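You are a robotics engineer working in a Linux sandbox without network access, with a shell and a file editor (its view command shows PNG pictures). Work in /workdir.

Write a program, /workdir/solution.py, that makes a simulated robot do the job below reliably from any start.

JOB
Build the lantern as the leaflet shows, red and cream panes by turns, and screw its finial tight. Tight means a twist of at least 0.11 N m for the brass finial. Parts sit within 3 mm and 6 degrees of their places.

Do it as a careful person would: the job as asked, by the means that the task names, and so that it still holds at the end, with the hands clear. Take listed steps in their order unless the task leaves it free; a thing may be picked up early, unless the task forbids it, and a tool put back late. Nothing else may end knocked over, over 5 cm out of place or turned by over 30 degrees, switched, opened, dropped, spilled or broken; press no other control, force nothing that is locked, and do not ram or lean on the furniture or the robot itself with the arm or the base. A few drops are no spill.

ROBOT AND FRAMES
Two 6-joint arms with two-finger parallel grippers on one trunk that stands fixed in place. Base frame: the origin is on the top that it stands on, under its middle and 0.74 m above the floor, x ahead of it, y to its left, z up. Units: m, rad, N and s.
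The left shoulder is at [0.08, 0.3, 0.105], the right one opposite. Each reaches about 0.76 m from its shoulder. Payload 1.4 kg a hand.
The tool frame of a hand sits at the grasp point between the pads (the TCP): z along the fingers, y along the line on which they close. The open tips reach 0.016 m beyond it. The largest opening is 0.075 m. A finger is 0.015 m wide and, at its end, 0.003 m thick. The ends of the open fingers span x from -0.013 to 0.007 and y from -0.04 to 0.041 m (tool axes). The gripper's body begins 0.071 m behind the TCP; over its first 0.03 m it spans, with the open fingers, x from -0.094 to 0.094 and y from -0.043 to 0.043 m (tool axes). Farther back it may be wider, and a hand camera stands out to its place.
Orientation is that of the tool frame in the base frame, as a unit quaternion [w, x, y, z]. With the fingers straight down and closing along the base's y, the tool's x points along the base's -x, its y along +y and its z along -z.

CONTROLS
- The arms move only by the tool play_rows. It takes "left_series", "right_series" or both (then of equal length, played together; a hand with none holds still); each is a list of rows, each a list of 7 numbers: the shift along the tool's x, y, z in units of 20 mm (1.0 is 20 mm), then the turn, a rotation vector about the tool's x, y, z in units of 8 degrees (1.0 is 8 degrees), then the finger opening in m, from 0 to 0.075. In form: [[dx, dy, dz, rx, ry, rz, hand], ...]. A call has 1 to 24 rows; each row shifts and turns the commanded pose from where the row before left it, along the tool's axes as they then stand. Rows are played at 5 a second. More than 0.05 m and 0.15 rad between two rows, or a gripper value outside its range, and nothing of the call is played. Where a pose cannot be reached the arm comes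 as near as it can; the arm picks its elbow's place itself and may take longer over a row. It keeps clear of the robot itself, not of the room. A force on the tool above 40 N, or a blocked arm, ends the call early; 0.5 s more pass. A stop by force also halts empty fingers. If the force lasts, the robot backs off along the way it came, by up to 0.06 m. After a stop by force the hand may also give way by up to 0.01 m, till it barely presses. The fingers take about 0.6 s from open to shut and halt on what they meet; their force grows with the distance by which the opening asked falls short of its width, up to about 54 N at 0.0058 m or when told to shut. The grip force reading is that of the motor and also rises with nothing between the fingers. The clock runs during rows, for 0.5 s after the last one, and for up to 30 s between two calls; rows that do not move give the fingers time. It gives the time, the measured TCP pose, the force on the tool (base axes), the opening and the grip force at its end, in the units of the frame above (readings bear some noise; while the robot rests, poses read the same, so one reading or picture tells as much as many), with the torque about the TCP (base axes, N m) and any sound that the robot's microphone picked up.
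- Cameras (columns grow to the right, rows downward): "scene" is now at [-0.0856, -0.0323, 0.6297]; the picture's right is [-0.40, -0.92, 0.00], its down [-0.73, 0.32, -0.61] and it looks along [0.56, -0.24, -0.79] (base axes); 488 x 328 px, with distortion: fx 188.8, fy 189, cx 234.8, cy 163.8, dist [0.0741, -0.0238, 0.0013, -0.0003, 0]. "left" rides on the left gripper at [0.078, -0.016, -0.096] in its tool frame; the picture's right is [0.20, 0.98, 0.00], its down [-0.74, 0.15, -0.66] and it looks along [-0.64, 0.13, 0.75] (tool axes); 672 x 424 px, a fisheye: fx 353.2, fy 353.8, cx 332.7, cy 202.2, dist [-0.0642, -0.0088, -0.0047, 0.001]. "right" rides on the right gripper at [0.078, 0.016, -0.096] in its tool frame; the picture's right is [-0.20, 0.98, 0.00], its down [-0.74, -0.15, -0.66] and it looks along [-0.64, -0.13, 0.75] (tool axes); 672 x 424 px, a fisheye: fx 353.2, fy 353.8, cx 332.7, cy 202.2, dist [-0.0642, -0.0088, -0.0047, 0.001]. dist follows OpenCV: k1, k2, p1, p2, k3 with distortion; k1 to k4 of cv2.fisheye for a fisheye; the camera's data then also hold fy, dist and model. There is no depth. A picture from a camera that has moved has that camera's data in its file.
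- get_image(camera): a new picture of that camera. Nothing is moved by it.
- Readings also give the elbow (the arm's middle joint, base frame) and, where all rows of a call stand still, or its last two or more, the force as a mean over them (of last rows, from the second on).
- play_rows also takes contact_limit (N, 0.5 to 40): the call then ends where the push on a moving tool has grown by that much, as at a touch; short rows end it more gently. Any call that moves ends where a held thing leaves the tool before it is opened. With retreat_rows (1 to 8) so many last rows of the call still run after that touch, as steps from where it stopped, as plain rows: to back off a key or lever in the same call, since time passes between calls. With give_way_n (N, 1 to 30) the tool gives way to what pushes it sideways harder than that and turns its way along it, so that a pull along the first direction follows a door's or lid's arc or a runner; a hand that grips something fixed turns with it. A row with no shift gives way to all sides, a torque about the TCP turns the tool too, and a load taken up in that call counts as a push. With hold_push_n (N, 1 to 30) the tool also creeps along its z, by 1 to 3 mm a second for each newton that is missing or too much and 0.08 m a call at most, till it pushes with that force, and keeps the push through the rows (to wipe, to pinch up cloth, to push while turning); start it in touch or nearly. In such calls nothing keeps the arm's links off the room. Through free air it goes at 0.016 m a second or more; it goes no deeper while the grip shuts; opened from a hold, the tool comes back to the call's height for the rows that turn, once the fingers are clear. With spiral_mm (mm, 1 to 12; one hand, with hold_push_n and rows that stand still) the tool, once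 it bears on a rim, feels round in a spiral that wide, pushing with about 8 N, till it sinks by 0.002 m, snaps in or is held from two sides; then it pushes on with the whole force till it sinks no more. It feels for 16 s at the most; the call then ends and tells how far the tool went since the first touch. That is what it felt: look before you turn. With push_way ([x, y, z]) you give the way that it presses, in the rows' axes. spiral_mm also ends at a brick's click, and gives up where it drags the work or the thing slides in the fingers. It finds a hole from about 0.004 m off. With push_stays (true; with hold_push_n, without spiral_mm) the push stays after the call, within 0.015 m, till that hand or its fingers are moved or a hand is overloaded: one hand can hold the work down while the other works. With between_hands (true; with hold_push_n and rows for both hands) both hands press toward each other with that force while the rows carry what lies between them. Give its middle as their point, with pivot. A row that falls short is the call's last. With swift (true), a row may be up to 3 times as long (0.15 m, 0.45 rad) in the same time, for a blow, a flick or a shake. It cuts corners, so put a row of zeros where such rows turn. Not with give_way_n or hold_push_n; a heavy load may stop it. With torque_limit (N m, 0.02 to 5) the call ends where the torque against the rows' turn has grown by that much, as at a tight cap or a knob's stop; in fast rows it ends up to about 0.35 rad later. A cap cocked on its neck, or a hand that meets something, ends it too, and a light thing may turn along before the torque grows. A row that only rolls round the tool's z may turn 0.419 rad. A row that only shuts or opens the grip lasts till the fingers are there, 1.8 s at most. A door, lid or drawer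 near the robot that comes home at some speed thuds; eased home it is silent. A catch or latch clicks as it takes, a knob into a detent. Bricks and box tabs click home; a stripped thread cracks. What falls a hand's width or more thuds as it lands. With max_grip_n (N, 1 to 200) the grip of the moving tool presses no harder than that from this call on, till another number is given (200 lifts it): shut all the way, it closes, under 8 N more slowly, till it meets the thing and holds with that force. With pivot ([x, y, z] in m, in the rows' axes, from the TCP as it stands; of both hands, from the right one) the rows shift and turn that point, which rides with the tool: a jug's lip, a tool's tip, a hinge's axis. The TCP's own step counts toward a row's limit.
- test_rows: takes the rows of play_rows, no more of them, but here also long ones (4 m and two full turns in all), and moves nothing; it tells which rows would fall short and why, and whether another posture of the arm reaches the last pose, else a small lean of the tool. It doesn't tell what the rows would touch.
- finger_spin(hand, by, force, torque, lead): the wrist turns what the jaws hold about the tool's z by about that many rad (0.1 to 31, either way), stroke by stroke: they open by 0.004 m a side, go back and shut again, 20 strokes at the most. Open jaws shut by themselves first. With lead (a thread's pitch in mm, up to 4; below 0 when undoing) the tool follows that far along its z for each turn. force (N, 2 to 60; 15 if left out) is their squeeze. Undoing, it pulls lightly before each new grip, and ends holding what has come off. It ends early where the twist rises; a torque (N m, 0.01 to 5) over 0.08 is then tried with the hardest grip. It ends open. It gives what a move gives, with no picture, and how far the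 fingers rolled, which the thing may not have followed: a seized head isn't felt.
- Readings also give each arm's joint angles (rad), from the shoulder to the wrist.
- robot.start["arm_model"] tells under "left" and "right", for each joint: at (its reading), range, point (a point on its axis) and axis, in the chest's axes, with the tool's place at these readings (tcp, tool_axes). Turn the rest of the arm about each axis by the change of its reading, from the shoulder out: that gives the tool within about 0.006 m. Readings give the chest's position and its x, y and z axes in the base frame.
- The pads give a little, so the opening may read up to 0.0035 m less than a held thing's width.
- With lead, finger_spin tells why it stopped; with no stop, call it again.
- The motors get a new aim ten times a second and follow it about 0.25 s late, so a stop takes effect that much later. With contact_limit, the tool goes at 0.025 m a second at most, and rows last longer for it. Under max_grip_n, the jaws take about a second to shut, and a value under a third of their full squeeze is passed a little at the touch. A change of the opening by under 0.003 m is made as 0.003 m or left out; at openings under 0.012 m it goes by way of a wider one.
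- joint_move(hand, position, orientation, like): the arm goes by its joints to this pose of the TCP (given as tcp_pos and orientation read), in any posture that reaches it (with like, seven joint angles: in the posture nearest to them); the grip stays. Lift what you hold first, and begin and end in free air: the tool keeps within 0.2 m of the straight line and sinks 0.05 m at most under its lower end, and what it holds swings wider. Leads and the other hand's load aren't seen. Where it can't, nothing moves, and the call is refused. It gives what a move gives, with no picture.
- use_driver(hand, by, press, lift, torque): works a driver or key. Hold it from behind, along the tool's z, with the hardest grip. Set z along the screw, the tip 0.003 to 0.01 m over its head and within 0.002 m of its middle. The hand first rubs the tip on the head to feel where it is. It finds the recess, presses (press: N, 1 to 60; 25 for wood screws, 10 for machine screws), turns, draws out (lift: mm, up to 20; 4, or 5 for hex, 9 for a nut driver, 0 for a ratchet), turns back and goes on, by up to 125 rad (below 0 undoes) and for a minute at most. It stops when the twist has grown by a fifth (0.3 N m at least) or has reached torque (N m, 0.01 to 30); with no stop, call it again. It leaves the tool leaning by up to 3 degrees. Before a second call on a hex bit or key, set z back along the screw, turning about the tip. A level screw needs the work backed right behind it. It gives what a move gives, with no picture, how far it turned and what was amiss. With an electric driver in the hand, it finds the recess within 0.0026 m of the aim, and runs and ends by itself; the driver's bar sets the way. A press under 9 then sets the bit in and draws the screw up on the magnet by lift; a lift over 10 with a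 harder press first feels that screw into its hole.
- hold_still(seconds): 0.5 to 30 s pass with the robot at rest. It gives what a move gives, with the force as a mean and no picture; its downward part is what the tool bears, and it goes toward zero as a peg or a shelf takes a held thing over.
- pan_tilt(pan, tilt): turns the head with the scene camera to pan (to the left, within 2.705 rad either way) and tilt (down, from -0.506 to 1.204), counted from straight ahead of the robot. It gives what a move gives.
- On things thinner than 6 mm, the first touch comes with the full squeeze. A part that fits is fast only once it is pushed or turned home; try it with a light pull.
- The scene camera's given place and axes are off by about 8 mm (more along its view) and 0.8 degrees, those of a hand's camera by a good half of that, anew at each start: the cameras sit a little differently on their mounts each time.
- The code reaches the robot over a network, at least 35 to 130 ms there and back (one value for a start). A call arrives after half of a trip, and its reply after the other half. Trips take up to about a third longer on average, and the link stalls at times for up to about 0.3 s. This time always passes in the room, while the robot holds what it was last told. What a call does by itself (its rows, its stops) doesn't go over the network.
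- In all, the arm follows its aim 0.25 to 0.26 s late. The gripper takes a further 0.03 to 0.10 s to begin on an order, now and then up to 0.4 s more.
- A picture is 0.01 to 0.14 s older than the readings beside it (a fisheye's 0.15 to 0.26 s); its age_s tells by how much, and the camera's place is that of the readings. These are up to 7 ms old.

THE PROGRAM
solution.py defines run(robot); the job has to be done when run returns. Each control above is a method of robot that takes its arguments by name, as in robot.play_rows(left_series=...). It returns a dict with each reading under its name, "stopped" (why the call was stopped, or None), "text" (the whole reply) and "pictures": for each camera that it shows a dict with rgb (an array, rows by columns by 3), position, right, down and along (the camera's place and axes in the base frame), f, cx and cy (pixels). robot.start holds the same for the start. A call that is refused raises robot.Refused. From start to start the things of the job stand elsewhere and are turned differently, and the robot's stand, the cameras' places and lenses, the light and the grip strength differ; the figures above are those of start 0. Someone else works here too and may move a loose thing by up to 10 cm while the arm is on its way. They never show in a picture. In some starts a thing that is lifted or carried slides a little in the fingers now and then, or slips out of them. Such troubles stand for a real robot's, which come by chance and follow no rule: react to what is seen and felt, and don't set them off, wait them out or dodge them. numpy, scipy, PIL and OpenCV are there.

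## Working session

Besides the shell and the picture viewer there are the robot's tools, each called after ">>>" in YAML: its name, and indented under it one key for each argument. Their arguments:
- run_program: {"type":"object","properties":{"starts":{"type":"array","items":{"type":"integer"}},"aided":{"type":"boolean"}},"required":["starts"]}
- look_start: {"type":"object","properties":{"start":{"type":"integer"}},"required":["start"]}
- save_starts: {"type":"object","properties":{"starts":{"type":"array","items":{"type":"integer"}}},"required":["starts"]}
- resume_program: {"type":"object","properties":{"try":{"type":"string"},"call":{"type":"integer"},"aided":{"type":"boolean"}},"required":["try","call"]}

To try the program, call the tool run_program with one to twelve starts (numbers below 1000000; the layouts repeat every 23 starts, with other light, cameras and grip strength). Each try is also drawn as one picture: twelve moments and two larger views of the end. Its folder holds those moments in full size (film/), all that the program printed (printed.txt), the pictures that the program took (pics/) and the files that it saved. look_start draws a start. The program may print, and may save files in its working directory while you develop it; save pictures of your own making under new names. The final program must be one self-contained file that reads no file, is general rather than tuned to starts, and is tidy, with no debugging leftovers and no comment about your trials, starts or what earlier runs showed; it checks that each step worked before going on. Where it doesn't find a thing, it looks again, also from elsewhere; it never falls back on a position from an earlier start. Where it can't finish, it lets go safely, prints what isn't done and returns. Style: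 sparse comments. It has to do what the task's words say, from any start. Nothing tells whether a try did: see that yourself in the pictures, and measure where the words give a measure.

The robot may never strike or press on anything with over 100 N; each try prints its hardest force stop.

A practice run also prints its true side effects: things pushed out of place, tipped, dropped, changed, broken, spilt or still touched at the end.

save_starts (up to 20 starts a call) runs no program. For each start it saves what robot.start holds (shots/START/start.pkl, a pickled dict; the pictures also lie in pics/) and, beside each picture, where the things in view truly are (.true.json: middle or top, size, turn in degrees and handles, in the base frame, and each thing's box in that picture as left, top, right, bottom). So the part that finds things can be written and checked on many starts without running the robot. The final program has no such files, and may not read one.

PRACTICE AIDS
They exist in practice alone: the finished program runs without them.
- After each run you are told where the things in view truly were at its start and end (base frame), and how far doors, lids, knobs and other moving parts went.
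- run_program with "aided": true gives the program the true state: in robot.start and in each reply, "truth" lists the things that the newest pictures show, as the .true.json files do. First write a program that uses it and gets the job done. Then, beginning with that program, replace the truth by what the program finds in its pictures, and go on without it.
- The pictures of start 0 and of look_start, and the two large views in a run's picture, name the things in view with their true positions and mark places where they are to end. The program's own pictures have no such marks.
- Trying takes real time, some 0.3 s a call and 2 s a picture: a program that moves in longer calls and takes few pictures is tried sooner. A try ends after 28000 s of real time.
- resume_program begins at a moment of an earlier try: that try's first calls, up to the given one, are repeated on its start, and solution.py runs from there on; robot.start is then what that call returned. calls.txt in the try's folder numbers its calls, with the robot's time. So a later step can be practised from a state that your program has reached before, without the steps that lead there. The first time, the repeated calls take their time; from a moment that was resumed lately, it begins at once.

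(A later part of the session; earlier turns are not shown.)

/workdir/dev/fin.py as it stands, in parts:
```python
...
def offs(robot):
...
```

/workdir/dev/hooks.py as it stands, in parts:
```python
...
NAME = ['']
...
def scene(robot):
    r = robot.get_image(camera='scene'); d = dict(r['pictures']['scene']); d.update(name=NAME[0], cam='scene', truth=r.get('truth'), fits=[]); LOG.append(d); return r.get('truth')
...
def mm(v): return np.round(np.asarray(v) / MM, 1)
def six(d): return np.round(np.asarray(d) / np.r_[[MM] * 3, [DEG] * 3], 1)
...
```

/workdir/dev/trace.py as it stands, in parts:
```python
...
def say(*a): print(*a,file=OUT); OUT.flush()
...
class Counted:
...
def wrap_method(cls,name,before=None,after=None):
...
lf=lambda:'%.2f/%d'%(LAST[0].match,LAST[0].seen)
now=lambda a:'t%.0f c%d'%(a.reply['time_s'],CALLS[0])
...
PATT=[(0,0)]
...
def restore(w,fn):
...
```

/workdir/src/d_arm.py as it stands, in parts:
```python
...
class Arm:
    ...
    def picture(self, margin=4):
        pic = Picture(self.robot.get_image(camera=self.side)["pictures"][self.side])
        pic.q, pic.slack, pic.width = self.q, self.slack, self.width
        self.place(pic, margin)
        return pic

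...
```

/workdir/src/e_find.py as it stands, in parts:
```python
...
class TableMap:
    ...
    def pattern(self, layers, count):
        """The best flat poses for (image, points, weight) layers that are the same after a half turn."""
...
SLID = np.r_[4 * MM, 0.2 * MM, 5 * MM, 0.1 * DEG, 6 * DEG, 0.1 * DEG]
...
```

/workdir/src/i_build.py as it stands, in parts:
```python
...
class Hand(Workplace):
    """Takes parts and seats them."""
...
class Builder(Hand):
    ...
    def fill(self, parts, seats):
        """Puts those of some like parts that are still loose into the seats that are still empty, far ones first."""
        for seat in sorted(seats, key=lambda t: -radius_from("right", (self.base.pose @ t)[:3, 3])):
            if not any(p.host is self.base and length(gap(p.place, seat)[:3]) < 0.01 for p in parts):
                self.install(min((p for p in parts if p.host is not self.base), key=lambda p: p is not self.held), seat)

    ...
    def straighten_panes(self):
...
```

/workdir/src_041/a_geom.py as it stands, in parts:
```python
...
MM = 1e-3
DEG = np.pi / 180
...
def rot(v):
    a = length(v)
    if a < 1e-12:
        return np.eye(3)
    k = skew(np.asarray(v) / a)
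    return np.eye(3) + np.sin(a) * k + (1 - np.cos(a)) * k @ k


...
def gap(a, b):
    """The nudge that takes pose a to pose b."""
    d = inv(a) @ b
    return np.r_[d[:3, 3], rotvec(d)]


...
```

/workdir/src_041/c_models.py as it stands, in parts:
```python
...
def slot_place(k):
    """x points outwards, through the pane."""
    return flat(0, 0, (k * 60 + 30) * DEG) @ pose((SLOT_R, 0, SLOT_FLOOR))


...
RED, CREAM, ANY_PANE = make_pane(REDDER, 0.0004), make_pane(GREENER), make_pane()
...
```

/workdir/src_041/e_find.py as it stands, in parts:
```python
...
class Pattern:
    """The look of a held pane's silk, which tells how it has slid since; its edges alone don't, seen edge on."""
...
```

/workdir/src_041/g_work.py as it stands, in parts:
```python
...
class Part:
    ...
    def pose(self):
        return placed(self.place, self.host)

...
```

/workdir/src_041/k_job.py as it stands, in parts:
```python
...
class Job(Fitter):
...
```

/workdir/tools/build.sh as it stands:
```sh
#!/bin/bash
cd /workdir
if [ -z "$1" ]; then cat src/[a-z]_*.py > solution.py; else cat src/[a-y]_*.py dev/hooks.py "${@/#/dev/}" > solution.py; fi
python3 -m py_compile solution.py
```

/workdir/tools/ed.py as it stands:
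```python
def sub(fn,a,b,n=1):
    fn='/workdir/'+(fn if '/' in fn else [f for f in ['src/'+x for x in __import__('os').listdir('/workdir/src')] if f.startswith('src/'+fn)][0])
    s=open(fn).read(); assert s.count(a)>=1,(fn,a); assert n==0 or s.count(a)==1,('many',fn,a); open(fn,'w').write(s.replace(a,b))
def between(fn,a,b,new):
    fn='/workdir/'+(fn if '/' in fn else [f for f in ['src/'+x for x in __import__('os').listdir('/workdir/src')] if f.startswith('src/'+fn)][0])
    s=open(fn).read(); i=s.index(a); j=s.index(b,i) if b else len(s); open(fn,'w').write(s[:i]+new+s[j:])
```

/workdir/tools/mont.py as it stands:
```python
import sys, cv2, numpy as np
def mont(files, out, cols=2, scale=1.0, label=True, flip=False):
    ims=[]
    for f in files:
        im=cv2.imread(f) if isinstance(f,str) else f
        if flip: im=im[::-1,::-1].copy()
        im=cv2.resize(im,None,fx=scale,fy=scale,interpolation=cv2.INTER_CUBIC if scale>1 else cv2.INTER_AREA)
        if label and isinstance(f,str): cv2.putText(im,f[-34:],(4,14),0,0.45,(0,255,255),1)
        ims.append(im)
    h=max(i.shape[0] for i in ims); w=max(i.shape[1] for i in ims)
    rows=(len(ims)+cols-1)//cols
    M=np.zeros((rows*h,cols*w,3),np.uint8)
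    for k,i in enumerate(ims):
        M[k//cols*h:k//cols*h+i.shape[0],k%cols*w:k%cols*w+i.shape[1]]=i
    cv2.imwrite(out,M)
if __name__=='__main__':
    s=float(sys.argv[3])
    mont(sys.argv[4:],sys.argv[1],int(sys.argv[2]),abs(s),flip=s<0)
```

```bash
cd /workdir; cat src/j_finial.py src/k_job.py src/z_run.py; cat dev/hooks.py dev/trace.py dev/fin.py dev/p2.py dev/p15.py; cat tools/ed.py
```

```text
# ---------------------------------------------------------------- the finial

EAVE = BASE_R * np.cos(30 * DEG)
UNKNOWN_ARM = np.r_[[18 * MM] * 3, [4 * DEG] * 3]
PINCHES = [spin(side) @ pose((EAVE + 0.008, 0, 0.015), hand_axes(np.pi, 90 * DEG)) @ spin(roll)
           for side in range(30, 360, 60) for roll in (-90, 90)]
WAY_TO_PINCH = ((0.11, 0.02), (0.08, 0.02), (0.03, 0.0))
TURNING = hold(0.02, 44, 0.005)
THREAD, TIGHT = 0.0065, 0.21


def backed(tool, back, aside=0.0):
    return tool @ pose((aside, 0, -back))


class Fitter(Builder):
    def __init__(self, robot):
        super().__init__(robot)
        self.steadied = self.tight = False
        self.pinches_tried = itertools.count()

    @contextlib.contextmanager
    def left_hand(self):
        self.arm, self.other = self.other, self.arm
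        try:
            yield self.arm
        finally:
            self.arm, self.other = self.other, self.arm

    def steady_roof(self):
        """The frame sways, so the left hand holds the roof by its eave while the finial is turned."""
        self.open_to(OPEN)
        self.travel(reaching("right", 0.25, bearing_from("right", self.base.pose[:3, 3]) / DEG - 55, 0.2, 0, 15))
        with self.left_hand() as arm:
            pinch = self.choose_pinch()
            self.learn_left_arm(pinch)
            self.open_to(0.024)
            arm.sync()
            for back in (0.02, 0.0, -0.003):
                arm.slide(backed(pinch, back), step=0.004, pace=0.15, rest=0)
                arm.settle(backed(pinch, back))
                arm.play([], rest=2)
                f = fit(arm.picture(), self.lantern(), self.base.pose, NEARBY, WIDE)
                arm.origin = self.base.pose @ inv(f.pose) @ arm.origin
                if back > 0:
                    continue
                self.steadied = 0.002 < arm.grip(0, max_grip_n=50, rest=6) < 0.008
                if self.steadied:
                    return
                arm.grip(0.024)
        raise Trouble("the left hand gets no hold of the roof")

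    def choose_pinch(self):
        """The hold on the eave that leaves the left hand the most room; another one after each failure."""
        room = Room(self.arm, self.solids(*self.built()), None, OPEN)

        def space(pinch):
            solved = [self.arm.motors(backed(pinch, *step)) for step in ((0, 0), *WAY_TO_PINCH)]
            return min(min(0.2 * spare, room.clearance(q)) for q, spare in solved)

        pinches = sorted((self.roof.pose @ g for g in PINCHES), key=space, reverse=True)
        pinches = [t for t in pinches if space(t) > 0.008]
        if not pinches:
            raise Trouble("the left hand can't get at the roof")
        return pinches[next(self.pinches_tried) % len(pinches)]

    def learn_left_arm(self, pinch):
        """Learns the left arm's errors from how the lantern looks on the way to it."""
        arm = self.arm
        arm.grip(OPEN)
        pics, seen = [arm.picture(18)], []
        for back, aside in WAY_TO_PINCH:
            self.travel(backed(pinch, back, aside))
            pic = arm.picture(10)
            f = hunt(pic, self.lantern(), self.base.pose, pic.pose, UNKNOWN_ARM / (3 if seen else 1))
            if f.seen < 120 or f.match < 0.36:
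                raise Lost(self.base)
            pics, seen = pics + [pic], seen + [(pic, f)]
            place, = calibrate(arm, [seen], camera_on_hand("left", pics))
            arm.origin = level(self.base.pose) @ inv(place) @ arm.origin

    def withdraw_left(self):
        with self.left_hand() as arm:
            if self.steadied:
                arm.relax()
                arm.grip(0.009, rest=6)
                arm.grip(0.022, rest=2)
                self.steadied = False
            if arm.tool[2, 2] > -0.5:
                arm.slide(backed(arm.tool, 0.05), step=0.005, pace=0.2, rest=0)
                self.travel(reaching("left", 0.24, 10, 0.225, 0, 19))

    def see_finial(self):
        """How far the finial stands above the hub."""
        pic = self.arm.picture()
        self.see_roof(pic)
        f = fit(pic, FINIAL, self.finial.pose, np.r_[0.5 * MM, 0.5 * MM, 2 * MM, [0.3 * DEG] * 3], WIDE)
        if f.match > 0.35:
            self.finial.leave(pose(Z * max(HUB_TOP, (inv(self.roof.pose) @ f.pose)[2, 3])), self.roof)
        return self.finial.place[2, 3] - HUB_TOP

    def round_finial(self, yaw):
        p = apply(self.base.pose, Z * (ROOF_Z + 0.001 + self.finial.place[2, 3]))
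        return flat(p[0], p[1], bearing_from("right", p) + yaw * DEG, p[2]) @ TURNING

    def swing_to(self, yaw, **options):
        now = wrap(heading(self.arm.tool[:3, 2]) - heading(self.round_finial(0)[:3, 2])) / DEG
        yaws = np.linspace(now, yaw, 2 + int(abs(yaw - now) / 4.5))[1:]
        return self.arm.follow([self.arm.motors(self.round_finial(y))[0] for y in yaws], rest=0, **options)

    def stroke(self, start, end, pace):
        """Turns the finial by one swing of the wrist; true where the twist stops it."""
        arm = self.arm
        self.swing_to(start)
        arm.steer(ORIGIN, self.round_finial(start)[:3, 3], [MM, 1.5 * MM, 1.5 * MM])
        held = abs(arm.grip(0, max_grip_n=28, rest=5) - 2 * FINIAL_R) < 0.004
        stopped = held and not self.swing_to(end, pace=pace, torque_limit=TIGHT) and "torque" in (arm.reply["stopped"] or "")
        arm.relax()
        arm.grip(0.042, rest=3)
        if not held:
            raise Lost(self.finial)
        return stopped

    def screw_finial(self):
        self.open_to(0.042)
        self.travel(self.round_finial(30))
        stops = 0
        for n in range(48):
            if stops or n % 4 == 0:
                self.arm.sync()
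                left = self.see_finial()
            if stops and left > 0.001:
                self.stroke(-40, 52, 0.5)
                stops = 0
            stops = stops + 1 if self.stroke(54, -42, 1.0 if left > 0.0018 else 0.5) else 0
            if stops == 2:
                self.tight = True
                return self.lift_hand()
        raise Trouble("the finial doesn't come tight")

    def fit_finial(self):
        seat = pose(Z * (HUB_TOP + THREAD))
        if not self.steadied:
            self.steady_roof()
        if self.finial.host is None:
            if self.held is None:
                self.fetch(self.finial, self.roof.pose @ seat)
            self.put(seat, self.roof)
        self.screw_finial()


# ---------------------------------------------------------------- the whole job

class Job(Fitter):
    def __init__(self, robot):
        super().__init__(robot)
        self.mishaps = (Trouble, robot.Refused)
        self.surveyed = False

    def regain(self):
        """After a mishap, lifts the hand and looks where the loose parts are now."""
        self.arm.sync()
        with contextlib.suppress(Lost):
            self.check_grip()
        self.lift_hand()
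        if not self.steadied:
            self.withdraw_left()
        if not self.surveyed:
            return
        if self.held is None:
            self.open_to(OPEN)
        table = TableMap(self.look_round())
        self.check_grip()
        loose = [p for p in (self.base, self.roof, self.candle, self.finial) if p.host is None]
        for part in loose + [p for p in self.parts if p.astray and p not in loose]:
            if part is not self.held:
                self.locate(part, table, [(part.place, part.host)])

    def work(self):
        """Takes the job up wherever it stands."""
        if not self.surveyed:
            self.survey()
            self.surveyed = True
        self.build_frame()
        self.fit_finial()

    def persevere(self, tries=14):
        for attempt in range(tries):
            try:
                if attempt:
                    self.regain()
                return self.work()
            except self.mishaps as mishap:
                print(f"Setback: {mishap}.")

    def stand_down(self):
        """Puts down what is still held, and takes both hands away."""
        with contextlib.suppress(*self.mishaps):
            self.check_grip()
            if self.held is not None:
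                self.put_back()
        with contextlib.suppress(*self.mishaps):
            if self.held is not None:
                self.arm.lower(ORIGIN, 0.02)
                self.let_go(self.arm.tool @ self.in_hand)
        with contextlib.suppress(*self.mishaps):
            self.withdraw_left()
        with contextlib.suppress(*self.mishaps):
            if self.surveyed:
                self.travel(reaching("right", 0.22, bearing_from("right", self.base.pose[:3, 3]) / DEG - 60, 0.22, 0, 19))

    def report(self):
        loose = collections.Counter(p.name for p in self.parts if p.host in (None, self.rack) and p is not self.base)
        if self.tight:
            print("The lantern is built and its finial is tight.")
        elif self.surveyed:
            print("Not done:", *(f"{count} x {name} not fitted," for name, count in loose.items()), "finial not tight.")
        else:
            print("Not done: the parts were not all found, so nothing is built.")


def run(robot):
    job = Job(robot)
    job.rise()
    job.persevere()
    job.stand_down()
    job.report()


# ================================================================ development only
import pickle, time
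np.set_printoptions(precision=4, suppress=True, linewidth=190)
LOG = []
REC = []
NAME = ['']
VERB = [True]
def tr(items, name): return [t for t in items if name in t['name']]
def dump():
    pickle.dump(LOG, open('log.pkl', 'wb')); pickle.dump(REC, open('rec.pkl', 'wb'))
def _picture(self, margin=4):
    r = self.robot.get_image(camera=self.side); d = dict(r['pictures'][self.side])
    d.update(name=NAME[0], cam=self.side, truth=r.get('truth'), q=self.q, slack=self.slack, g=self.width, errors=self.errors.copy(), origin=self.origin, time=self.reply['time_s'], rec=len(REC), fits=[])
    LOG.append(d); self.truth = r.get('truth')
    pic = Picture(d); pic.q, pic.slack, pic.width = self.q, self.slack, self.width; pic.index = len(LOG) - 1
    self.place(pic, margin); return pic
Arm.picture = _picture
def scene(robot):
    r = robot.get_image(camera='scene'); d = dict(r['pictures']['scene']); d.update(name=NAME[0], cam='scene', truth=r.get('truth'), fits=[]); LOG.append(d); return r.get('truth')
_fit = fit
def fit(pics, model, guess, spread, *a, **k):
    f = _fit(pics, model, guess, spread, *a, **k)
    if NAME[0] != 'survey' and hasattr(pics, 'index') and not isinstance(pics, (list, tuple)):
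        name = next((n for n, v in globals().items() if v is model), '?')
        LOG[pics.index]['fits'].append(dict(model=name, guess=guess, spread=spread, pose=f.pose, match=f.match, seen=f.seen, marks=f.marks[:, :3].astype(np.float32), hits=f.hits))
    return f
_read = Arm.read
def _logread(self, reply):
    _read(self, reply)
    extra = [l for l in reply['text'].split('\n') if l and not l.startswith(('time_s', 'left_', 'right_', 'chest', 'head pan', 'right joints allow', 'left joints allow', 'stops so far: ')) or 'stopped' in l]
    REC.append(dict(name=NAME[0], side=self.side, t=reply['time_s'], q=self.q, aim=getattr(self, 'aim', None), f=self.force, T=self.torque, g=self.width, gf=reply[self.side + '_grip_force'], tool=self.tool, extra=extra))
    if VERB[0] and len(REC) > 2 and (extra or reply.get('stopped')): say('   [%s %.1f]' % (NAME[0], reply['time_s']), *extra)
Arm.read = _logread
def mm(v): return np.round(np.asarray(v) / MM, 1)
def six(d): return np.round(np.asarray(d) / np.r_[[MM] * 3, [DEG] * 3], 1)
def show(a, tag=''):
    t = a.tool
    print(tag, 't', a.reply['time_s'], 'p', mm(t[:3, 3]), 'aim-q', None if a.aim is None else np.round((a.aim - a.q) / DEG, 1), 'F', a.force, 'T', a.torque, 'g', a.width, a.reply[a.side + '_grip_force'])
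def run(robot):
    try: probe(robot)
    finally: dump()
import traceback
OUT=open('trace.txt','w')
def say(*a): print(*a,file=OUT); OUT.flush()
CALLS=[0]
class Counted:
    def __init__(s,r): s.r=r; s.start=r.start; s.Refused=r.Refused
    def __getattr__(s,n):
        f=getattr(s.r,n)
        def g(**k):
            o=f(**k); CALLS[0]+=1; return o
        return g
MID={'base':.016,'candle':.032,'post':.073,'pane':.066,'roof':.034,'finial':.0205}
def truth_of(a,name,near,within=.06):
    c=[t for t in (getattr(a,'truth',None) or []) if t['name'].endswith(name) and length(np.array(t['centre'])-near)<within]
    return min(c,key=lambda t:length(np.array(t['centre'])-near)) if c else None
def tcheck(w,part,t):
    p=apply(t,Z*MID[part.name]); u=truth_of(w.arm,part.name,p)
    if not u: return 'no truth'
    return 'true-est %s tilt %s/%.1f'%(mm(np.array(u['centre'])-p-OFF[0]),u['tilt'],lean(t)/DEG)
OFF=[np.zeros(3)]
LAST=[None]
_fit2=fit
def fit(*a,**k):
    LAST[0]=_fit2(*a,**k); return LAST[0]
def wrap_method(cls,name,before=None,after=None):
    f=getattr(cls,name)
    def g(self,*a,**k):
        b=before(self,*a,**k) if before else None
        try: r=f(self,*a,**k)
        except Trouble as e:
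            if after:
                try: after(self,b,e,*a,**k)
                except Exception: pass
            raise
        if after: after(self,b,r,*a,**k)
        return r
    setattr(cls,name,g)
lf=lambda:'%.2f/%d'%(LAST[0].match,LAST[0].seen)
now=lambda a:'t%.0f c%d'%(a.reply['time_s'],CALLS[0])
def _take(w,part,g):
    NAME[0]='take '+part.name; say('TAKE',part.name,mm(part.pose[:2,3]),'tilt %d h %.3f'%(round(np.arccos(-g[2,2])/DEG),g[2,3]),now(w.arm))
wrap_method(Hand,'take',_take,lambda w,b,r,*a:say('  taken',r or '',w.arm.width,w.arm.reply['right_grip_force']))
wrap_method(Hand,'see',lambda w,p:p.pose,lambda w,b,r,p:p.host is None and say('  see',len(LOG)-1,six(gap(b,LAST[0].pose)),lf(),tcheck(w,p,LAST[0].pose)))
def _sl(w,b,r,pic):
    u=truth_of(w.arm,'lantern base',w.base.pose[:3,3],.2)
    d=np.array(u['centre'])-apply(w.base.pose,Z*.016) if u else None
    if u and length(d)<.008: OFF[0]=d
    say('  lantern',pic.index,six(gap(b,LAST[0].pose)),lf(),'true-est',mm(d) if u else None)
wrap_method(Hand,'see_lantern',lambda w,p:w.base.pose,_sl)
wrap_method(Hand,'see_held',lambda w,p,*a:w.in_hand,lambda w,b,r,pic,*a:say('  held',pic.index,'slid %.1f'%(r/MM),six(gap(np.eye(4),w.in_hand@inv(b))),'patt %.2f %.2f'%PATT[0] if w.pattern else lf(),'used' if b is not w.in_hand else 'kept',tcheck(w,w.held,pic.tool@w.in_hand)))
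PATT=[(0,0)]
def _lk(p,b,r,pic,tones,poses,shown):
    if len(poses)==2: PATT[0]=tuple(r)
wrap_method(Pattern,'likeness',None,_lk)
wrap_method(Pattern,'follow',lambda *a:PATT.__setitem__(0,(0,0)))
wrap_method(Hand,'see_rack',lambda w,p:w.rack.pose,lambda w,b,r,pic:say('  rack',pic.index,six(gap(b,LAST[0].pose)),lf()))
CUR={}
def _put(w,seat,host): NAME[0]='put '+w.held.name; CUR.update(w=w,seat=seat,part=w.held,host=host); say(' PUT',now(w.arm))
wrap_method(Hand,'put',_put,lambda w,b,r,seat,host:say('  DONE',r or '',tcheck(w,CUR['part'],placed(seat,host))))
def _steer(a,b,r,tip,goal,*x,**k):
    if not r: say('  steer failed',mm(goal-apply(a.tool,tip)),(a.q/DEG).round(),now(a))
wrap_method(Arm,'steer',None,_steer)
def _rel(a,tip):
    w=CUR['w']; c=unit(a.tool[:3,1]*[1,1,0]); return mm(np.array([c,np.cross(Z,c),Z])@(apply(a.tool,tip)-(placed(CUR['seat'],CUR['host']))[:3,3]))
def _lower(a,b,r,tip,h):
    if b is not None: say('  lower',b,'->',_rel(a,tip),r,'F',a.force[2],now(a))
wrap_method(Arm,'lower',lambda a,tip,h:_rel(a,tip) if NAME[0].startswith('put') else None,_lower)
def save(w,fn):
    pickle.dump(dict(arms=[{k:getattr(a,k) for k in('errors','origin','doubt','slack','opening','load')} for a in sorted((w.arm,w.other),key=lambda a:a.side)],extra={k:getattr(w,k) for k in('steadied','tight','surveyed')},racks=(w.rack.place,w.post_rack.place),pattern=w.pattern.__dict__ if w.pattern else None,errors=w.arm.errors,slack=w.arm.slack,opening=w.arm.opening,fixed=w.fixed,off=OFF[0],held=w.parts.index(w.held) if w.held else None,in_hand=w.in_hand,
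        parts=[(p.name,next(n for n,v in globals().items() if v is p.model),p.place,'rack' if p.host is w.rack else w.parts.index(p.host) if p.host else None) for p in w.parts],astray=[p.astray for p in w.parts]),open(fn,'wb'))
def restore(w,fn):
    d=pickle.load(open(fn,'rb')); w.arm.errors,w.arm.slack,w.arm.opening,w.fixed,OFF[0],w.in_hand=d['errors'],d['slack'],d['opening'],d['fixed'],d['off'],d['in_hand']
    w.arm.doubt=0.0; w.surveyed=True; w.__dict__.update(d.get('extra',{}))
    if 'arms' in d:
        for a,v in zip((w.other,w.arm),d['arms']): a.__dict__.update(v)
    else: w.fixed=w.fixed[:-1]
    w.parts=[Part(n,globals()[m],t) for n,m,t,h in d['parts']]
    for p,(n,m,t,h),a in zip(w.parts,d['parts'],d['astray']): p.host=None if h is None else w.rack if h=='rack' else w.parts[h]; p.astray=a
    w.rack.place,w.post_rack.place=d['racks']
    if d['pattern']: w.pattern=Pattern.__new__(Pattern); w.pattern.__dict__.update(d['pattern'])
    one=lambda n:[p for p in w.parts if p.name==n]
    w.base,w.roof,w.candle,w.finial=(one(n)[0] for n in('base','roof','candle','finial')); w.posts,w.panes=one('post'),one('pane')
    w.held=None if d['held'] is None else w.parts[d['held']]; CALLS[0]=int(fn.split('_c')[-1].split('.')[0])
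wrap_method(Hand,'see_roof',None,lambda w,b,r,pic:say('  roof',pic.index,six(gap(pose(Z*ROOF_Z),same_turn(w.roof.place,np.eye(4)))),lf()))
wrap_method(Fitter,'see_finial',None,lambda w,b,r:say('  gap',r if isinstance(r,Exception) else mm(r),lf(),ftruth(w),now(w.arm)))
wrap_method(Fitter,'stroke',None,lambda w,b,r,*a:r and say('  stroke',a,r,now(w.arm)))

def _mark(name):
    def before(w,*a,**k):
        NAME[0]=name
        if w.surveyed and w.arm.side=='right': save(w,'state_c%d.pkl'%CALLS[0])
        if name!='install': say('*',name,now(w.arm))
    return before
for _n in('survey','install','draw_base_near','straighten_panes','steady_roof','fetch','screw_finial','regain','stand_down'): wrap_method(Job,_n,_mark(_n) if _n!='fetch' else (lambda w,p,t:p.name=='finial' and _mark('fetch')(w)))
def _why(w,b,r,*a):
    if isinstance(r,Exception): say('!',repr(r),now(w.arm),'<',' '.join('%s:%d'%(f.name,f.lineno) for f in traceback.extract_tb(r.__traceback__)[1:] if f.name!='g'))
wrap_method(Job,'work',None,_why); wrap_method(Job,'regain',None,_why)
wrap_method(Job,'locate',lambda w,p,*a:p.pose,lambda w,b,r,p,*a:say('  locate',p.name,r or '',six(gap(b,p.pose)),p.host and p.host.name,tcheck(w,p,p.pose)))
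def _slants(w,b,r):
    out=[]; T=[t for d in LOG[-5:] for t in d['truth'] or []]; bs=[t for t in T if t['name']=='lantern base']
    if bs:
        B=same_turn(flat(*bs[0]['centre'][:2],bs[0]['yaw']*DEG),w.base.pose)
        for pane in w.panes:
            u=[(x,t['tilt']) for t in T if t['name'].endswith('silk pane') for x in [apply(inv(B@pane.place),t['centre'])] if length(x-Z*.065)<.009]
            out.append(int(np.sign(u[-1][0][0])*u[-1][1]) if u else None)
    say('! slants',len(LOG)-5,r if isinstance(r,Exception) else np.array(r)/DEG,'true',out)
wrap_method(Job,'slants',None,_slants)
def ftruth(w):
    u=[t for t in w.arm.truth if t['name']=='brass finial']; r=[t for t in w.arm.truth if t['name']=='lantern roof']
    return [(t['centre'],t['yaw'],t['tilt']) for t in u+r]
def rd(w,tag,top):
    a=w.arm; t=a.tool@w.in_hand
    lag=(a.aim-a.q-a.friction(a.q)[0])/DEG if a.aim is not None else np.zeros(6)
    say(tag,mm(t[:3,3]-top),'lean %.1f yaw %.1f'%(lean(t)/DEG,wrap(heading(a.tool[:3,2])-bearing_from('right',top))/DEG),'lag',lag.round(1),'F',a.force,'T',a.torque,a.width,now(a),a.reply['stopped'] or '')
def offs(robot):
    T=scene(robot); b=[t for t in T if t['name']=='lantern base']
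    if not b: return 'no base'
    b=b[0]; B=flat(*b['centre'][:2],b['yaw']*DEG); out=['base %s %s'%(b['centre'][:2],b['yaw'])]
    for t in T:
        for n,pl,h in(('post',socket_place,.073),('pane',slot_place,.066)):
            if t['name'].endswith(n) and 'model' not in t['name']:
                d=[apply(inv(B@pl(k)),t['centre'])-Z*h for k in range(6)]; k=np.argmin([length(x) for x in d]); out.append('%s%d %s %s'%(n[:2],k,(d[k]/MM).round().astype(int),t['tilt']))
        if t['name']=='lantern roof': out.append('roof %s yaw %.0f tilt %s'%((apply(inv(B),t['centre'])/MM).round(),wrap((t['yaw']-b['yaw'])*DEG,60*DEG)/DEG,t['tilt']))
    return ' | '.join(out)
def pinch(w,k,roll,back=0,depth=.010):
    return w.roof.pose@spin(30+60*k)@pose((BASE_R*np.cos(30*DEG)+.016-depth+back,0,.016),hand_axes(np.pi,90*DEG))@spin(roll)
def probe(robot):
    robot=Counted(robot); w=Job(robot); NAME[0]='survey'
    try:
        w.rise(); w.persevere(4); w.stand_down(); w.report(); say(offs(robot))
    except Exception as e:
        print('ERROR',NAME[0],repr(e)); say(traceback.format_exc()); scene(robot); w.arm.picture()
    print(now(w.arm))
def probe(robot):
    robot=Counted(robot); w=Job(robot); NAME[0]='rel'; a=w.arm
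    restore(w,'/workdir/runs/036_start8/state_c712.pkl')
    def T(pane):
        pic=a.picture(); b=[t for t in a.truth if t['name']=='lantern base'][0]; Bt=same_turn(flat(*b['centre'][:2],b['yaw']*DEG),w.base.pose)
        u=[(apply(inv(Bt@pane.place),t['centre']),t['tilt']) for t in a.truth if t['name'].endswith('silk pane')]
        u=[(x,k) for x,k in u if length(x-Z*.065)<.009]
        return '%+.0f%s'%(u[0][0][0]/MM,"'"*u[0][1]) if u else '?'
    try:
        for pane in w.panes:
            g=w.best_hold(pane,pane.pose); w.approach(pane,g); a.relax()
            say('pane',w.panes.index(pane),'tcp',mm(apply(inv(pane.pose),a.tool[:3,3])),T(pane),now(a))
            for first in (.011,.0125,.014):
                out=[]
                for force in (50,10,10):
                    a.grip(0,max_grip_n=force,rest=8)
                    a.grip(first,rest=45); a.grip(.024,rest=2); out.append(T(pane))
                say('  ',first,*out,'tcp',mm(apply(inv(pane.pose),a.tool[:3,3])))
            w.lift_hand(); say('   up',T(pane))
    except Exception as e:
        print('TROUBLE',NAME[0],repr(e)); say(traceback.format_exc())
    print(now(w.arm))
def sub(fn,a,b,n=1):
    fn='/workdir/'+(fn if '/' in fn else [f for f in ['src/'+x for x in __import__('os').listdir('/workdir/src')] if f.startswith('src/'+fn)][0])
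    s=open(fn).read(); assert s.count(a)>=1,(fn,a); assert n==0 or s.count(a)==1,('many',fn,a); open(fn,'w').write(s.replace(a,b))
def between(fn,a,b,new):
    fn='/workdir/'+(fn if '/' in fn else [f for f in ['src/'+x for x in __import__('os').listdir('/workdir/src')] if f.startswith('src/'+fn)][0])
    s=open(fn).read(); i=s.index(a); j=s.index(b,i) if b else len(s); open(fn,'w').write(s[:i]+new+s[j:])
```

```bash
cd /workdir; python3 - <<'E'
import sys; sys.path.insert(0,'tools')
from ed import *
sub('dev/trace.py',"'patt %.2f %.2f'%PATT[0] if w.pattern else lf()","lf()")
between('dev/trace.py',"PATT=[(0,0)]","wrap_method(Hand,'see_rack'","""def wrap_fn(name,after):
    f=globals()[name]
    def g(*a,**k):
        r=f(*a,**k); after(r,*a,**k); return r
    globals()[name]=g
wrap_fn('foot_shift',lambda r,pic,t:say('   foot',pic.index,None if r is None else mm(r)))
wrap_fn('pane_has_slid',lambda r,pic,t:r and say('!  SLID',pic.index))
wrap_method(Hand,'square',lambda w:say('! square',now(w.arm)),lambda w,b,r:say('  squared',r or '',six(gap(np.eye(4),w.in_hand@w.planned_hold)),now(w.arm)))
""")
sub('dev/trace.py',"for k in('steadied','tight','surveyed')","for k in('steadied','tight','surveyed','planned_hold','unsure')")
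sub('dev/trace.py',"pattern=w.pattern.__dict__ if w.pattern else None,","")
sub('dev/trace.py',"    if d['pattern']: w.pattern=Pattern.__new__(Pattern); w.pattern.__dict__.update(d['pattern'])\n","")
E
cat tools/core.py tools/st.py tools/brief.py; ls runs/041_start17 runs/041_start2 | head -80; sed -n 1,30p runs/041_start17/calls.txt | cut -c1-200
```

```text
import sys,glob,pickle
sys.path.insert(0,'/workdir/tools')
for _f in sorted(glob.glob('/workdir/src/[a-y]_*.py')): exec(compile(open(_f).read(),_f,'exec'))
from logm import load,bright,rundir
from mont import mont
np.set_printoptions(precision=4,suppress=True,linewidth=190)
def draw(pic,items,scale=2,crop=True,text='',pad=12):
    im=cv2.resize(bright(pic.rgb[...,::-1]),None,fx=scale,fy=scale,interpolation=cv2.INTER_CUBIC); allu=[]
    cs,_=cv2.findContours(cv2.resize(pic.blind,None,fx=scale,fy=scale,interpolation=cv2.INTER_NEAREST),cv2.RETR_LIST,cv2.CHAIN_APPROX_NONE); cv2.drawContours(im,cs,-1,(255,100,0),1)
    for it in items:
        if isinstance(it,Fit): u=pic.project(apply(it.pose,it.marks[:,:3])); h=it.hits
        else:
            mk=outline(pic,it[0],it[1]); u=pic.project(apply(it[1],mk[:,:3])); h=np.full(len(u),2)
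        allu.append(u)
        for q,k in zip(u,h):
            x,y=np.rint((q+0.5)*scale-0.5).astype(int); cv2.circle(im,(int(x),int(y)),1 if scale>1.5 else 0,[(255,0,255),(0,255,0),(255,255,0)][int(k)],-1)
    if crop and len(allu) and len(np.vstack(allu)):
        u=np.vstack(allu); a=np.maximum((u.min(0)-pad)*scale,0).astype(int); b=((u.max(0)+pad)*scale).astype(int); im=im[a[1]:b[1],a[0]:b[0]]
    im=np.ascontiguousarray(im[::-1,::-1] if pic.fisheye else im)
    cv2.putText(im,text,(3,12),0,0.42,(0,255,255),1); return im
def tr(d,name): return [t for t in d['truth'] if t['name']==name]
class _R: pass
def offline_arm(side='right'):
    r=_R(); r.start={side+'_joint angles':[0,.4,0,1.3,1.3,1.5,0],side+'_contact_force':[0]*3,side+'_torque':[0]*3,side+'_gripper_width':.075}
    return Arm(r,side)
def picof(a,d,margin=5,own=False):
    if own: a.errors=d['errors']; a.origin=d.get('origin',np.eye(4))
    pic=Picture(d); pic.q,pic.slack,pic.width=d['q'],d.get('slack',0),d['g']; pic.d=d; a.place(pic,margin); return pic
from core import *
class FakeRobot:
    Refused=KeyError
    start={s+k:v for s in('left','right') for k,v in {'_joint angles':[0,.4,0,1.3,1.3,1.5,0],'_contact_force':[0]*3,'_torque':[0]*3,'_gripper_width':.075}.items()}
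def state(fn):
    d=pickle.load(open(fn,'rb')); w=Job(FakeRobot()); w.__dict__.update(d.get('extra',{}))
    w.fixed,w.in_hand=d['fixed'],d['in_hand']
    w.other.q=w.other.motors(reaching('left',.24,40,.225,0,19))[0]
    for a,v in zip((w.other,w.arm),d['arms']): a.__dict__.update(v)
    w.parts=[Part(n,globals()[m],t) for n,m,t,h in d['parts']]
    for p,(n,m,t,h) in zip(w.parts,d['parts']): p.host=None if h is None else w.rack if h=='rack' else w.parts[h]
    if 'racks' in d: w.rack.place,w.post_rack.place=d['racks']
    one=lambda n:[p for p in w.parts if p.name==n]
    w.base,w.roof,w.candle,w.finial=(one(n)[0] for n in('base','roof','candle','finial')); w.posts,w.panes=one('post'),one('pane')
    w.held=None if d['held'] is None else w.parts[d['held']]; return w
def why(room,q):
    t,p,_=chain(room.arm.side,room.arm.links(q)); hand=moved_balls(room.balls,room.stand@t); p=apply(room.stand,p)
    b=np.vstack([hand,strung(p[1],p[2],8,.034)[2:],strung(p[2],p[3],8,.036),strung(p[3],p[4],3,.04)])
    d=np.maximum.reduceat(room.planes[:,:3]@b[:,:3].T-room.planes[:,3:],room.firsts)-b[:,3]; i,j=np.unravel_index(d.argmin(),d.shape)
    return 'solid %d ball %d/%d %s at %s d %.4f own %.4f'%(i,j,len(hand),room.balls[j] if j<len(hand) else '',b[j],d.min(),min(beside(hand,p[1],p[2]),beside(hand,p[0]*[1,1,0],p[0]+.02*Z))-.046)
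import sys,re,glob
# one line per step: taps, notable events
for d in sys.argv[1:]:
  for f in sorted(glob.glob('/workdir/runs/%s*/trace.txt'%d)):
    print('==',f.split('/')[-2]); out=[]; cur=None
    for l in open(f):
        l=l.rstrip()
        if l.startswith('TAKE'):
            cur=[l.split()[1][:4],0,0,l.split()[-1]]; out.append(cur)
        elif cur and l.startswith('  lower') and ' False' in l and not cur[2]: cur[1]+=1
        elif cur and l.startswith('  lower') and ' True' in l: cur[2]=1
        elif cur and 'steer failed' in l: cur.append('S')
        elif l.startswith('   [') and 'torque grew' not in l or l.startswith('!'): out.append([l[:170]])
        elif l.startswith('base ['): out.append(['\n'+l])
    print(' '.join(('%s%d%s'%(o[0],o[1],''.join(o[4:])) if len(o)>1 else '\n'+o[0]+'\n') for o in out).replace('\n\n','\n'))
runs/041_start17:
calls.txt
film
film.png
log.pkl
pics
printed.txt
rec.pkl
solution.py
state_c110.pkl
state_c141.pkl
state_c177.pkl
state_c209.pkl
state_c242.pkl
state_c283.pkl
state_c332.pkl
state_c42.pkl
state_c464.pkl
state_c524.pkl
state_c568.pkl
state_c611.pkl
state_c688.pkl
state_c713.pkl
state_c739.pkl
state_c761.pkl
state_c785.pkl
state_c797.pkl
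state_c824.pkl
state_c848.pkl
state_c87.pkl
trace.txt

runs/041_start2:
calls.txt
film
film.png
log.pkl
pics
printed.txt
rec.pkl
solution.py
state_c105.pkl
state_c1129.pkl
state_c1220.pkl
state_c1233.pkl
state_c1270.pkl
state_c1289.pkl
state_c1351.pkl
state_c137.pkl
state_c1594.pkl
state_c168.pkl
state_c199.pkl
state_c241.pkl
state_c279.pkl
state_c321.pkl
state_c378.pkl
state_c412.pkl
state_c42.pkl
state_c455.pkl
state_c504.pkl
state_c81.pkl
trace.txt
1 0.8 s joint_move
2 2.5 s play_rows
3 4.5 s play_rows
4 5.3 s joint_move
5 9.4 s play_rows
6 10.6 s play_rows
7 12.3 s play_rows
8 12.4 s get_image
9 14.6 s play_rows
10 14.6 s get_image
11 16.8 s play_rows
12 16.9 s get_image
13 19.0 s play_rows
14 19.1 s get_image
15 22.5 s play_rows
16 22.5 s get_image
17 24.7 s play_rows
18 24.7 s get_image
19 26.9 s play_rows
20 27.0 s get_image
21 32.4 s play_rows
22 32.4 s get_image
23 34.7 s play_rows
24 34.7 s get_image
25 36.9 s play_rows
26 37.1 s get_image
27 39.7 s play_rows
28 39.8 s get_image
29 42.0 s play_rows
30 42.0 s get_image
```

```bash
cd /workdir; cat > dev/p16.py <<'E'
PERT=iter([(0,5,0),(0,0,5),(0,3,-5),(4,2,3),(-3,6,-9),(0,0,0)])
_take0=Hand.take
def _ptake(w,part,g):
    if part.name!='pane': return _take0(w,part,g)
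    x,z,a=next(PERT,(0,0,0)); d=pose((x*MM,0,-z*MM),rot(Y*a*DEG)); say('! pert',x,z,a)
    _take0(w,part,g@d); w.in_hand=d@w.in_hand; w.planned_hold=g
Hand.take=_ptake
def probe(robot):
    robot=Counted(robot); w=Job(robot); NAME[0]='res'
    restore(w,'/workdir/runs/041_start17/state_c332.pkl')
    try:
        for model, first in ((RED, 0), (CREAM, 1)):
            w.fill([p for p in w.panes if p.model is model], [slot_place(k) for k in range(first, 6, 2)])
        w.straighten_panes(); say(offs(robot))
    except Exception as e:
        print('ERROR',NAME[0],repr(e)); say(traceback.format_exc()); scene(robot); w.arm.picture()
    print(now(w.arm))
E
tools/build.sh trace.py fin.py p16.py
```

```text
(no output)
```

>>> resume_program:
  try: "041_start17"
  call: 332
  aided: true

```text
start 17: the program ran to its end; ended at 916 s after 360 calls; force stops 0; side effects: none; picture: runs/042_start17/film.png
truly, at the start (base frame, m): lantern base middle [0.249, -0.163, 0.016], turned 31.0 degrees; electric candle middle [0.462, -0.433, 0.033], turned 30.0 degrees; lantern post middle [0.207, 0.119, 0.075], turned -90.0 degrees; red silk pane middle [0.227, -0.332, 0.069], turned -90.0 degrees; lantern post middle [0.207, 0.073, 0.075], turned -90.0 degrees; cream silk pane middle [0.362, -0.332, 0.069], turned -90.0 degrees; lantern post middle [0.207, 0.027, 0.075], turned -90.0 degrees; red silk pane middle [0.276, -0.332, 0.069], turned -90.0 degrees; lantern post middle [0.253, 0.119, 0.075], turned -90.0 degrees; cream silk pane middle [0.407, -0.332, 0.069], turned -90.0 degrees; lantern post middle [0.253, 0.073, 0.075], turned -90.0 degrees; red silk pane middle [0.32, -0.332, 0.069], turned -90.0 degrees; lantern post middle [0.253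, 0.027, 0.075], turned -90.0 degrees; cream silk pane middle [0.452, -0.332, 0.069], turned -90.0 degrees; lantern roof middle [0.398, 0.068, 0.034], turned -92.0 degrees; brass finial middle [0.337, -0.423, 0.012], turned 57.0 degrees
truly, at the end (base frame, m): lantern base middle [0.275, -0.14, 0.016], turned 38.0 degrees; electric candle middle [0.274, -0.14, 0.051], turned 173.0 degrees; lantern post middle [0.284, -0.211, 0.092], turned -128.0 degrees; red silk pane middle [0.298, -0.082, 0.084], turned -23.0 degrees; lantern post middle [0.341, -0.167, 0.092], turned -127.0 degrees; cream silk pane middle [0.336, -0.133, 0.084], turned 98.0 degrees; lantern post middle [0.331, -0.096, 0.092], turned -113.0 degrees; red silk pane middle [0.312, -0.19, 0.084], turned 37.0 degrees; lantern post middle [0.217, -0.184, 0.092], turned -112.0 degrees; cream silk pane middle [0.166, -0.061, 0.066], turned -145.0 degrees; lantern post middle [0.208, -0.113, 0.092], turned -97.0 degrees; red silk pane middle [0.213, -0.149, 0.084], turned 97.0 degrees; lantern post middle [0.265, -0.069, 0.092], turned -128.0 degrees; cream silk pane middle [0.452, -0.332, 0.069], turned -90.0 degrees; lantern roof middle [0.398, 0.068, 0.034], turned -92.0 degrees; brass finial middle [0.337, -0.423, 0.012], turned 57.0 degrees
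ERROR put pane Lost('the pane is not where it was')
t916 c692
```

```bash
cd /workdir; cut -c1-170 runs/042_start17/trace.txt
```

```text
! pert 0 5 0
TAKE pane [ 226.2 -327. ] tilt 15 h 0.119 t425 c332
  rack 0 [-0.1  1.   0.  -0.  -0.1  0.1] 0.50/346
  rack 1 [-0.2 -0.5  0.1 -0.1  0.1 -0.1] 0.49/328
  taken  0.0041 50.9
 PUT t443 c345
  lantern 2 [ 0.8 -0.4  0.5 -0.1 -0.3  0.3] 0.68/696 true-est [ 1.9 -6.4 -0.2]
!  SLID 2
! square t457 c348
  lower [ 90.7  80.  113.9] -> [ 92.3  78.4 102.1] False F 4.0 t471 c360
   foot 3 -3.5
   foot 4 1.5
   foot 5 -0.5
  squared  [0.3 0.  0.5 0.  0.  0. ] t494 c376
  lantern 6 [-0.2 -0.8 -0.4 -0.   0.1 -0.4] 0.68/696 true-est [ 1.5 -5.7  0.2]
   foot 6 -0.7
  lantern 7 [-1.1  0.2  0.1 -0.   0.1 -0.1] 0.69/523 true-est [ 2.4 -5.2  0.2]
  lower [ 0.7 -0.7 17. ] -> [ 0.4 -0.  12.5] False F 2.4 t508 c390
  lower [ 1.   0.3 16.5] -> [0.5 0.8 7. ] True F -0.3 t516 c399
  lower [ 0.4  0.4 -0.1] -> [ 0.4  0.4 -0.4] False F 3.1 t521 c403
  lantern 8 [ 0.9 -0.4  0.4  0.  -0.2  0.1] 0.74/572 true-est [ 1.5 -5.4 -0.3]
  DONE  true-est [-0.5  0.6 -0.3] tilt 0/0.3
! pert 0 0 5
TAKE pane [ 270.8 -326.4] tilt 5 h 0.114 t534 c409
  rack 9 [-0.4 -0.2  0.8 -0.2  0.1  0.1] 0.48/371
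  rack 10 [ 1.1  0.2  0.2  0.  -0.2 -0.1] 0.46/324
  taken  0.0041 51.4
 PUT t556 c418
  lantern 11 [-0.8  0.2 -0.4 -0.2  0.2  0.2] 0.77/563 true-est [ 2.3 -5.2  0.1]
   foot 11 -10.5
!  SLID 11
! square t564 c421
  lower [-42.5 -64.1 113.1] -> [-42.5 -66.6  97.4] False F 3.4 t575 c433
   foot 12 -10.7
   foot 13 -0.5
  squared  [ 1.1 -0.   0.  -0.   0.1  0. ] t591 c444
  lantern 14 [ 1.2  0.9  0.   0.2 -0.2  0.1] 0.79/550 true-est [ 1.9 -6.6  0. ]
   foot 14 -0.2
  lantern 15 [-0.9 -0.4  0.2 -0.   0.  -0.1] 0.76/532 true-est [ 2.3 -5.8 -0.1]
  steer failed [ 1.   0.2 -0.3] [ 24.   1.  97.  73.  87. -19.] t611 c468
  lower [ 0.3 -0.1 16.8] -> [ 0.7  0.1 13.2] False F 2.9 t614 c472
  lower [-0.2 -1.2 15.4] -> [-0.   0.2  7.6] True F -0.4 t622 c480
  lower [-0.1  0.3 -0.3] -> [-0.1 -0.1 -0.4] False F 4.0 t626 c483
  lantern 16 [ 0.6  0.1  0.   0.  -0.1  0. ] 0.79/566 true-est [ 1.9 -6.2 -0.2]
  DONE  true-est [-0.7  0.5 -0.1] tilt 0/0.3
! pert 0 3 -5
TAKE pane [ 316.5 -326.5] tilt 20 h 0.117 t639 c489
  rack 17 [-0.8 -0.1 -0.5 -0.1  0.1 -0.4] 0.57/283
  rack 18 [ 0.3 -0.2 -0.1 -0.   0.   0. ] 0.57/301
  taken  0.0041 50.8
 PUT t664 c498
  lantern 19 [-1.   0.5 -0.5  0.3  0.3 -0.2] 0.73/663 true-est [ 2.9 -5.9  0.4]
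   foot 19 None
!  SLID 19
! square t677 c501
  lower [ 61.6 -16.6 114.2] -> [ 60.  -19.4 103.9] False F 4.5 t691 c516
   foot 20 9.3
   foot 21 0.0
  squared  [ 0.3 -0.  -0.  -0.   0.2  0. ] t711 c531
  lantern 22 [ 0.4 -0.3  0.3 -0.1 -0.1  0.1] 0.73/648 true-est [ 2.4 -6.   0.1]
   foot 22 0.0
  lantern 23 [-1.   0.3 -0.8 -0.1  0.2  0. ] 0.79/524 true-est [ 3.4 -5.6  0.9]
  lower [-1.5 -0.7 17.2] -> [-0.5  0.4 13.3] False F 3.2 t732 c556
  lower [-0.6 -1.3 15.5] -> [ 0.3 -1.2 13.5] False F 3.9 t741 c567
  lower [-0.5  0.4 17. ] -> [ 0.6  1.2 13.8] False F 3.1 t749 c577
  lower [-2.3 -1.4 17.4] -> [0.2 0.8 7.6] True F -0.6 t756 c586
  lower [-0.6  0.5  0.5] -> [-0.7  1.   0.4] False F 3.1 t761 c589
  lantern 24 [ 0.8  0.5  0.6 -0.  -0.2 -0. ] 0.75/552 true-est [ 3.1 -6.5  0.3]
  DONE  true-est [ 0.8 -0.6  0.1] tilt 1/0.1
! pert 4 2 3
TAKE pane [ 361. -327.] tilt 12 h 0.115 t774 c595
  rack 25 [ 0.5  1.   0.5  0.1 -0.1  0.6] 0.76/246
  rack 26 [ 0.9  0.6  0.5  0.1 -0.1 -0.1] 0.68/243
  taken  0.0041 51.0
 PUT t793 c604
  lantern 27 [-0.7  0.2  0.7  0.1  0.1  0.1] 0.68/375 true-est [ 3.7 -6.2 -0.4]
   foot 27 -10.0
!  SLID 27
! square t801 c607
  lower [-99.2  22.5 113.7] -> [-99.7  20.7 101.2] False F 3.0 t813 c618
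   foot 28 -8.0
   foot 29 0.3
  squared  [-0.5  0.   0.   0.  -0.3  0. ] t831 c629
  lantern 30 [ 0.6 -0.4 -0.   0.  -0.1  0.2] 0.68/376 true-est [ 3.  -6.3 -0.4]
   foot 30 0.3
  lantern 31 [ 0.1 -1.   0.  -0.2  0.   0.1] 0.70/344 true-est [ 2.3 -5.6 -0.5]
  lower [-0.7 -0.1 16.5] -> [-0.3 -0.   7.8] True F -1.2 t845 c644
  lower [ 0.1 -0.1 -0.8] -> [ 0.3  0.  -1.7] False F 2.5 t850 c648
  lantern 32 [ 0.1  0.1 -0.2  0.   0.1 -0.3] 0.77/392 true-est [ 2.3 -5.7 -0.3]
  DONE  true-est [-0.8 -1.3 -0. ] tilt 0/0.0
! pert -3 6 -9
TAKE pane [ 407.4 -325.2] tilt 19 h 0.120 t863 c654
  rack 33 [-2.1 -1.1 -1.   0.2  0.2  0.2] 0.72/149
  rack 34 [ 0.6 -0.3 -0.  -0.  -0.  -0.3] 0.65/141
  taken  0.0041 50.6
 PUT t877 c663
  lantern 35 [ 0.9 -0.7 -0.6  0.  -0.4  0. ] 0.60/506 true-est [ 1.3 -5.6  0.3]
!  SLID 35
! square t886 c666
  lower [ 65.1  25.2 115.6] -> [ 65.5  24.8 111.2] False F 2.9 t893 c673
   foot 36 -15.5
   foot 37 -16.0
  squared the pane is not where it was [ 1.3 -0.   1.1 -0.  -0.  -0. ] t916 c690
  DONE the pane is not where it was no truth
Traceback (most recent call last):
  File "solution.py", line 2561, in probe
    w.fill([p for p in w.panes if p.model is model], [slot_place(k) for k in range(first, 6, 2)])
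    ~~~~~~^^^^^^^^^^^^^^^^^^^^^^^^^^^^^^^^^^^^^^^^^^^^^^^^^^^^^^^^^^^^^^^^^^^^^^^^^^^^^^^^^^^^^^^
  File "solution.py", line 2115, in fill
    self.install(min((p for p in parts if p.host is not self.base), key=lambda p: p is not self.held), seat)
    ~~~~~~~~~~~~^^^^^^^^^^^^^^^^^^^^^^^^^^^^^^^^^^^^^^^^^^^^^^^^^^^^^^^^^^^^^^^^^^^^^^^^^^^^^^^^^^^^^^^^^^^^
  File "solution.py", line 2449, in g
    try: r=f(self,*a,**k)
           ~^^^^^^^^^^^^^
  File "solution.py", line 2109, in install
    self.put(seat, self.base)
    ~~~~~~~~^^^^^^^^^^^^^^^^^
  File "solution.py", line 2449, in g
    try: r=f(self,*a,**k)
           ~^^^^^^^^^^^^^
  File "solution.py", line 2033, in put
    turned_seat = self.bring(seat, host)
  File "solution.py", line 1968, in bring
    self.square()
    ~~~~~~~~~~~^^
  File "solution.py", line 2449, in g
    try: r=f(self,*a,**k)
           ~^^^^^^^^^^^^^
  File "solution.py", line 1907, in square
    self.check_grip()
    ~~~~~~~~~~~~~~~^^
  File "solution.py", line 1511, in check_grip
    raise Lost(part)
<run_path>.Lost: the pane is not where it was
```

```bash
cd /workdir; cat tools/fits.py; python3 tools/fits.py 042.17 /workdir/view/a.png 2 1 20 36 37 38
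```

```text
import sys; sys.path.insert(0,'/workdir/tools')
from core import *
# fits.py run out cols scale idx[:x0,y0,x1,y1]...   draws logged fits
L=load(sys.argv[1]); a=offline_arm(); ims=[]; sc=float(sys.argv[4])
for arg in sys.argv[5:]:
    i,*b=arg.split(':'); d=L[int(i)]
    if d['cam']=='scene': im=cv2.resize(bright(d['rgb'][...,::-1]),None,fx=sc,fy=sc,interpolation=cv2.INTER_CUBIC)
    else:
        p=picof(offline_arm(d["cam"]),d,4,own=True); fs=[]; last={}
        for f in d.get('fits',[]): last[(f['model'],)+tuple((f['guess'][:2,3]/.02).round())]=f
        for f in last.values(): fs.append(Fit(f['pose'],0,0,f['match'],f['seen'],f['marks'].astype(float),f['hits']))
        im=draw(p,fs,sc,False)
    if b: x0,y0,x1,y1=(int(int(v)*sc) for v in b[0].split(',')); im=np.ascontiguousarray(im[y0:y1,x0:x1])
    cv2.putText(im,f"{i} {d['name']} "+' '.join('%s %.2f/%d'%(f['model'],f['match'],f['seen']) for f in d.get('fits',[])[-2:]),(3,13),0,.45,(0,255,255),1); ims.append(im)
mont(ims,sys.argv[2],int(sys.argv[3]),1)
```

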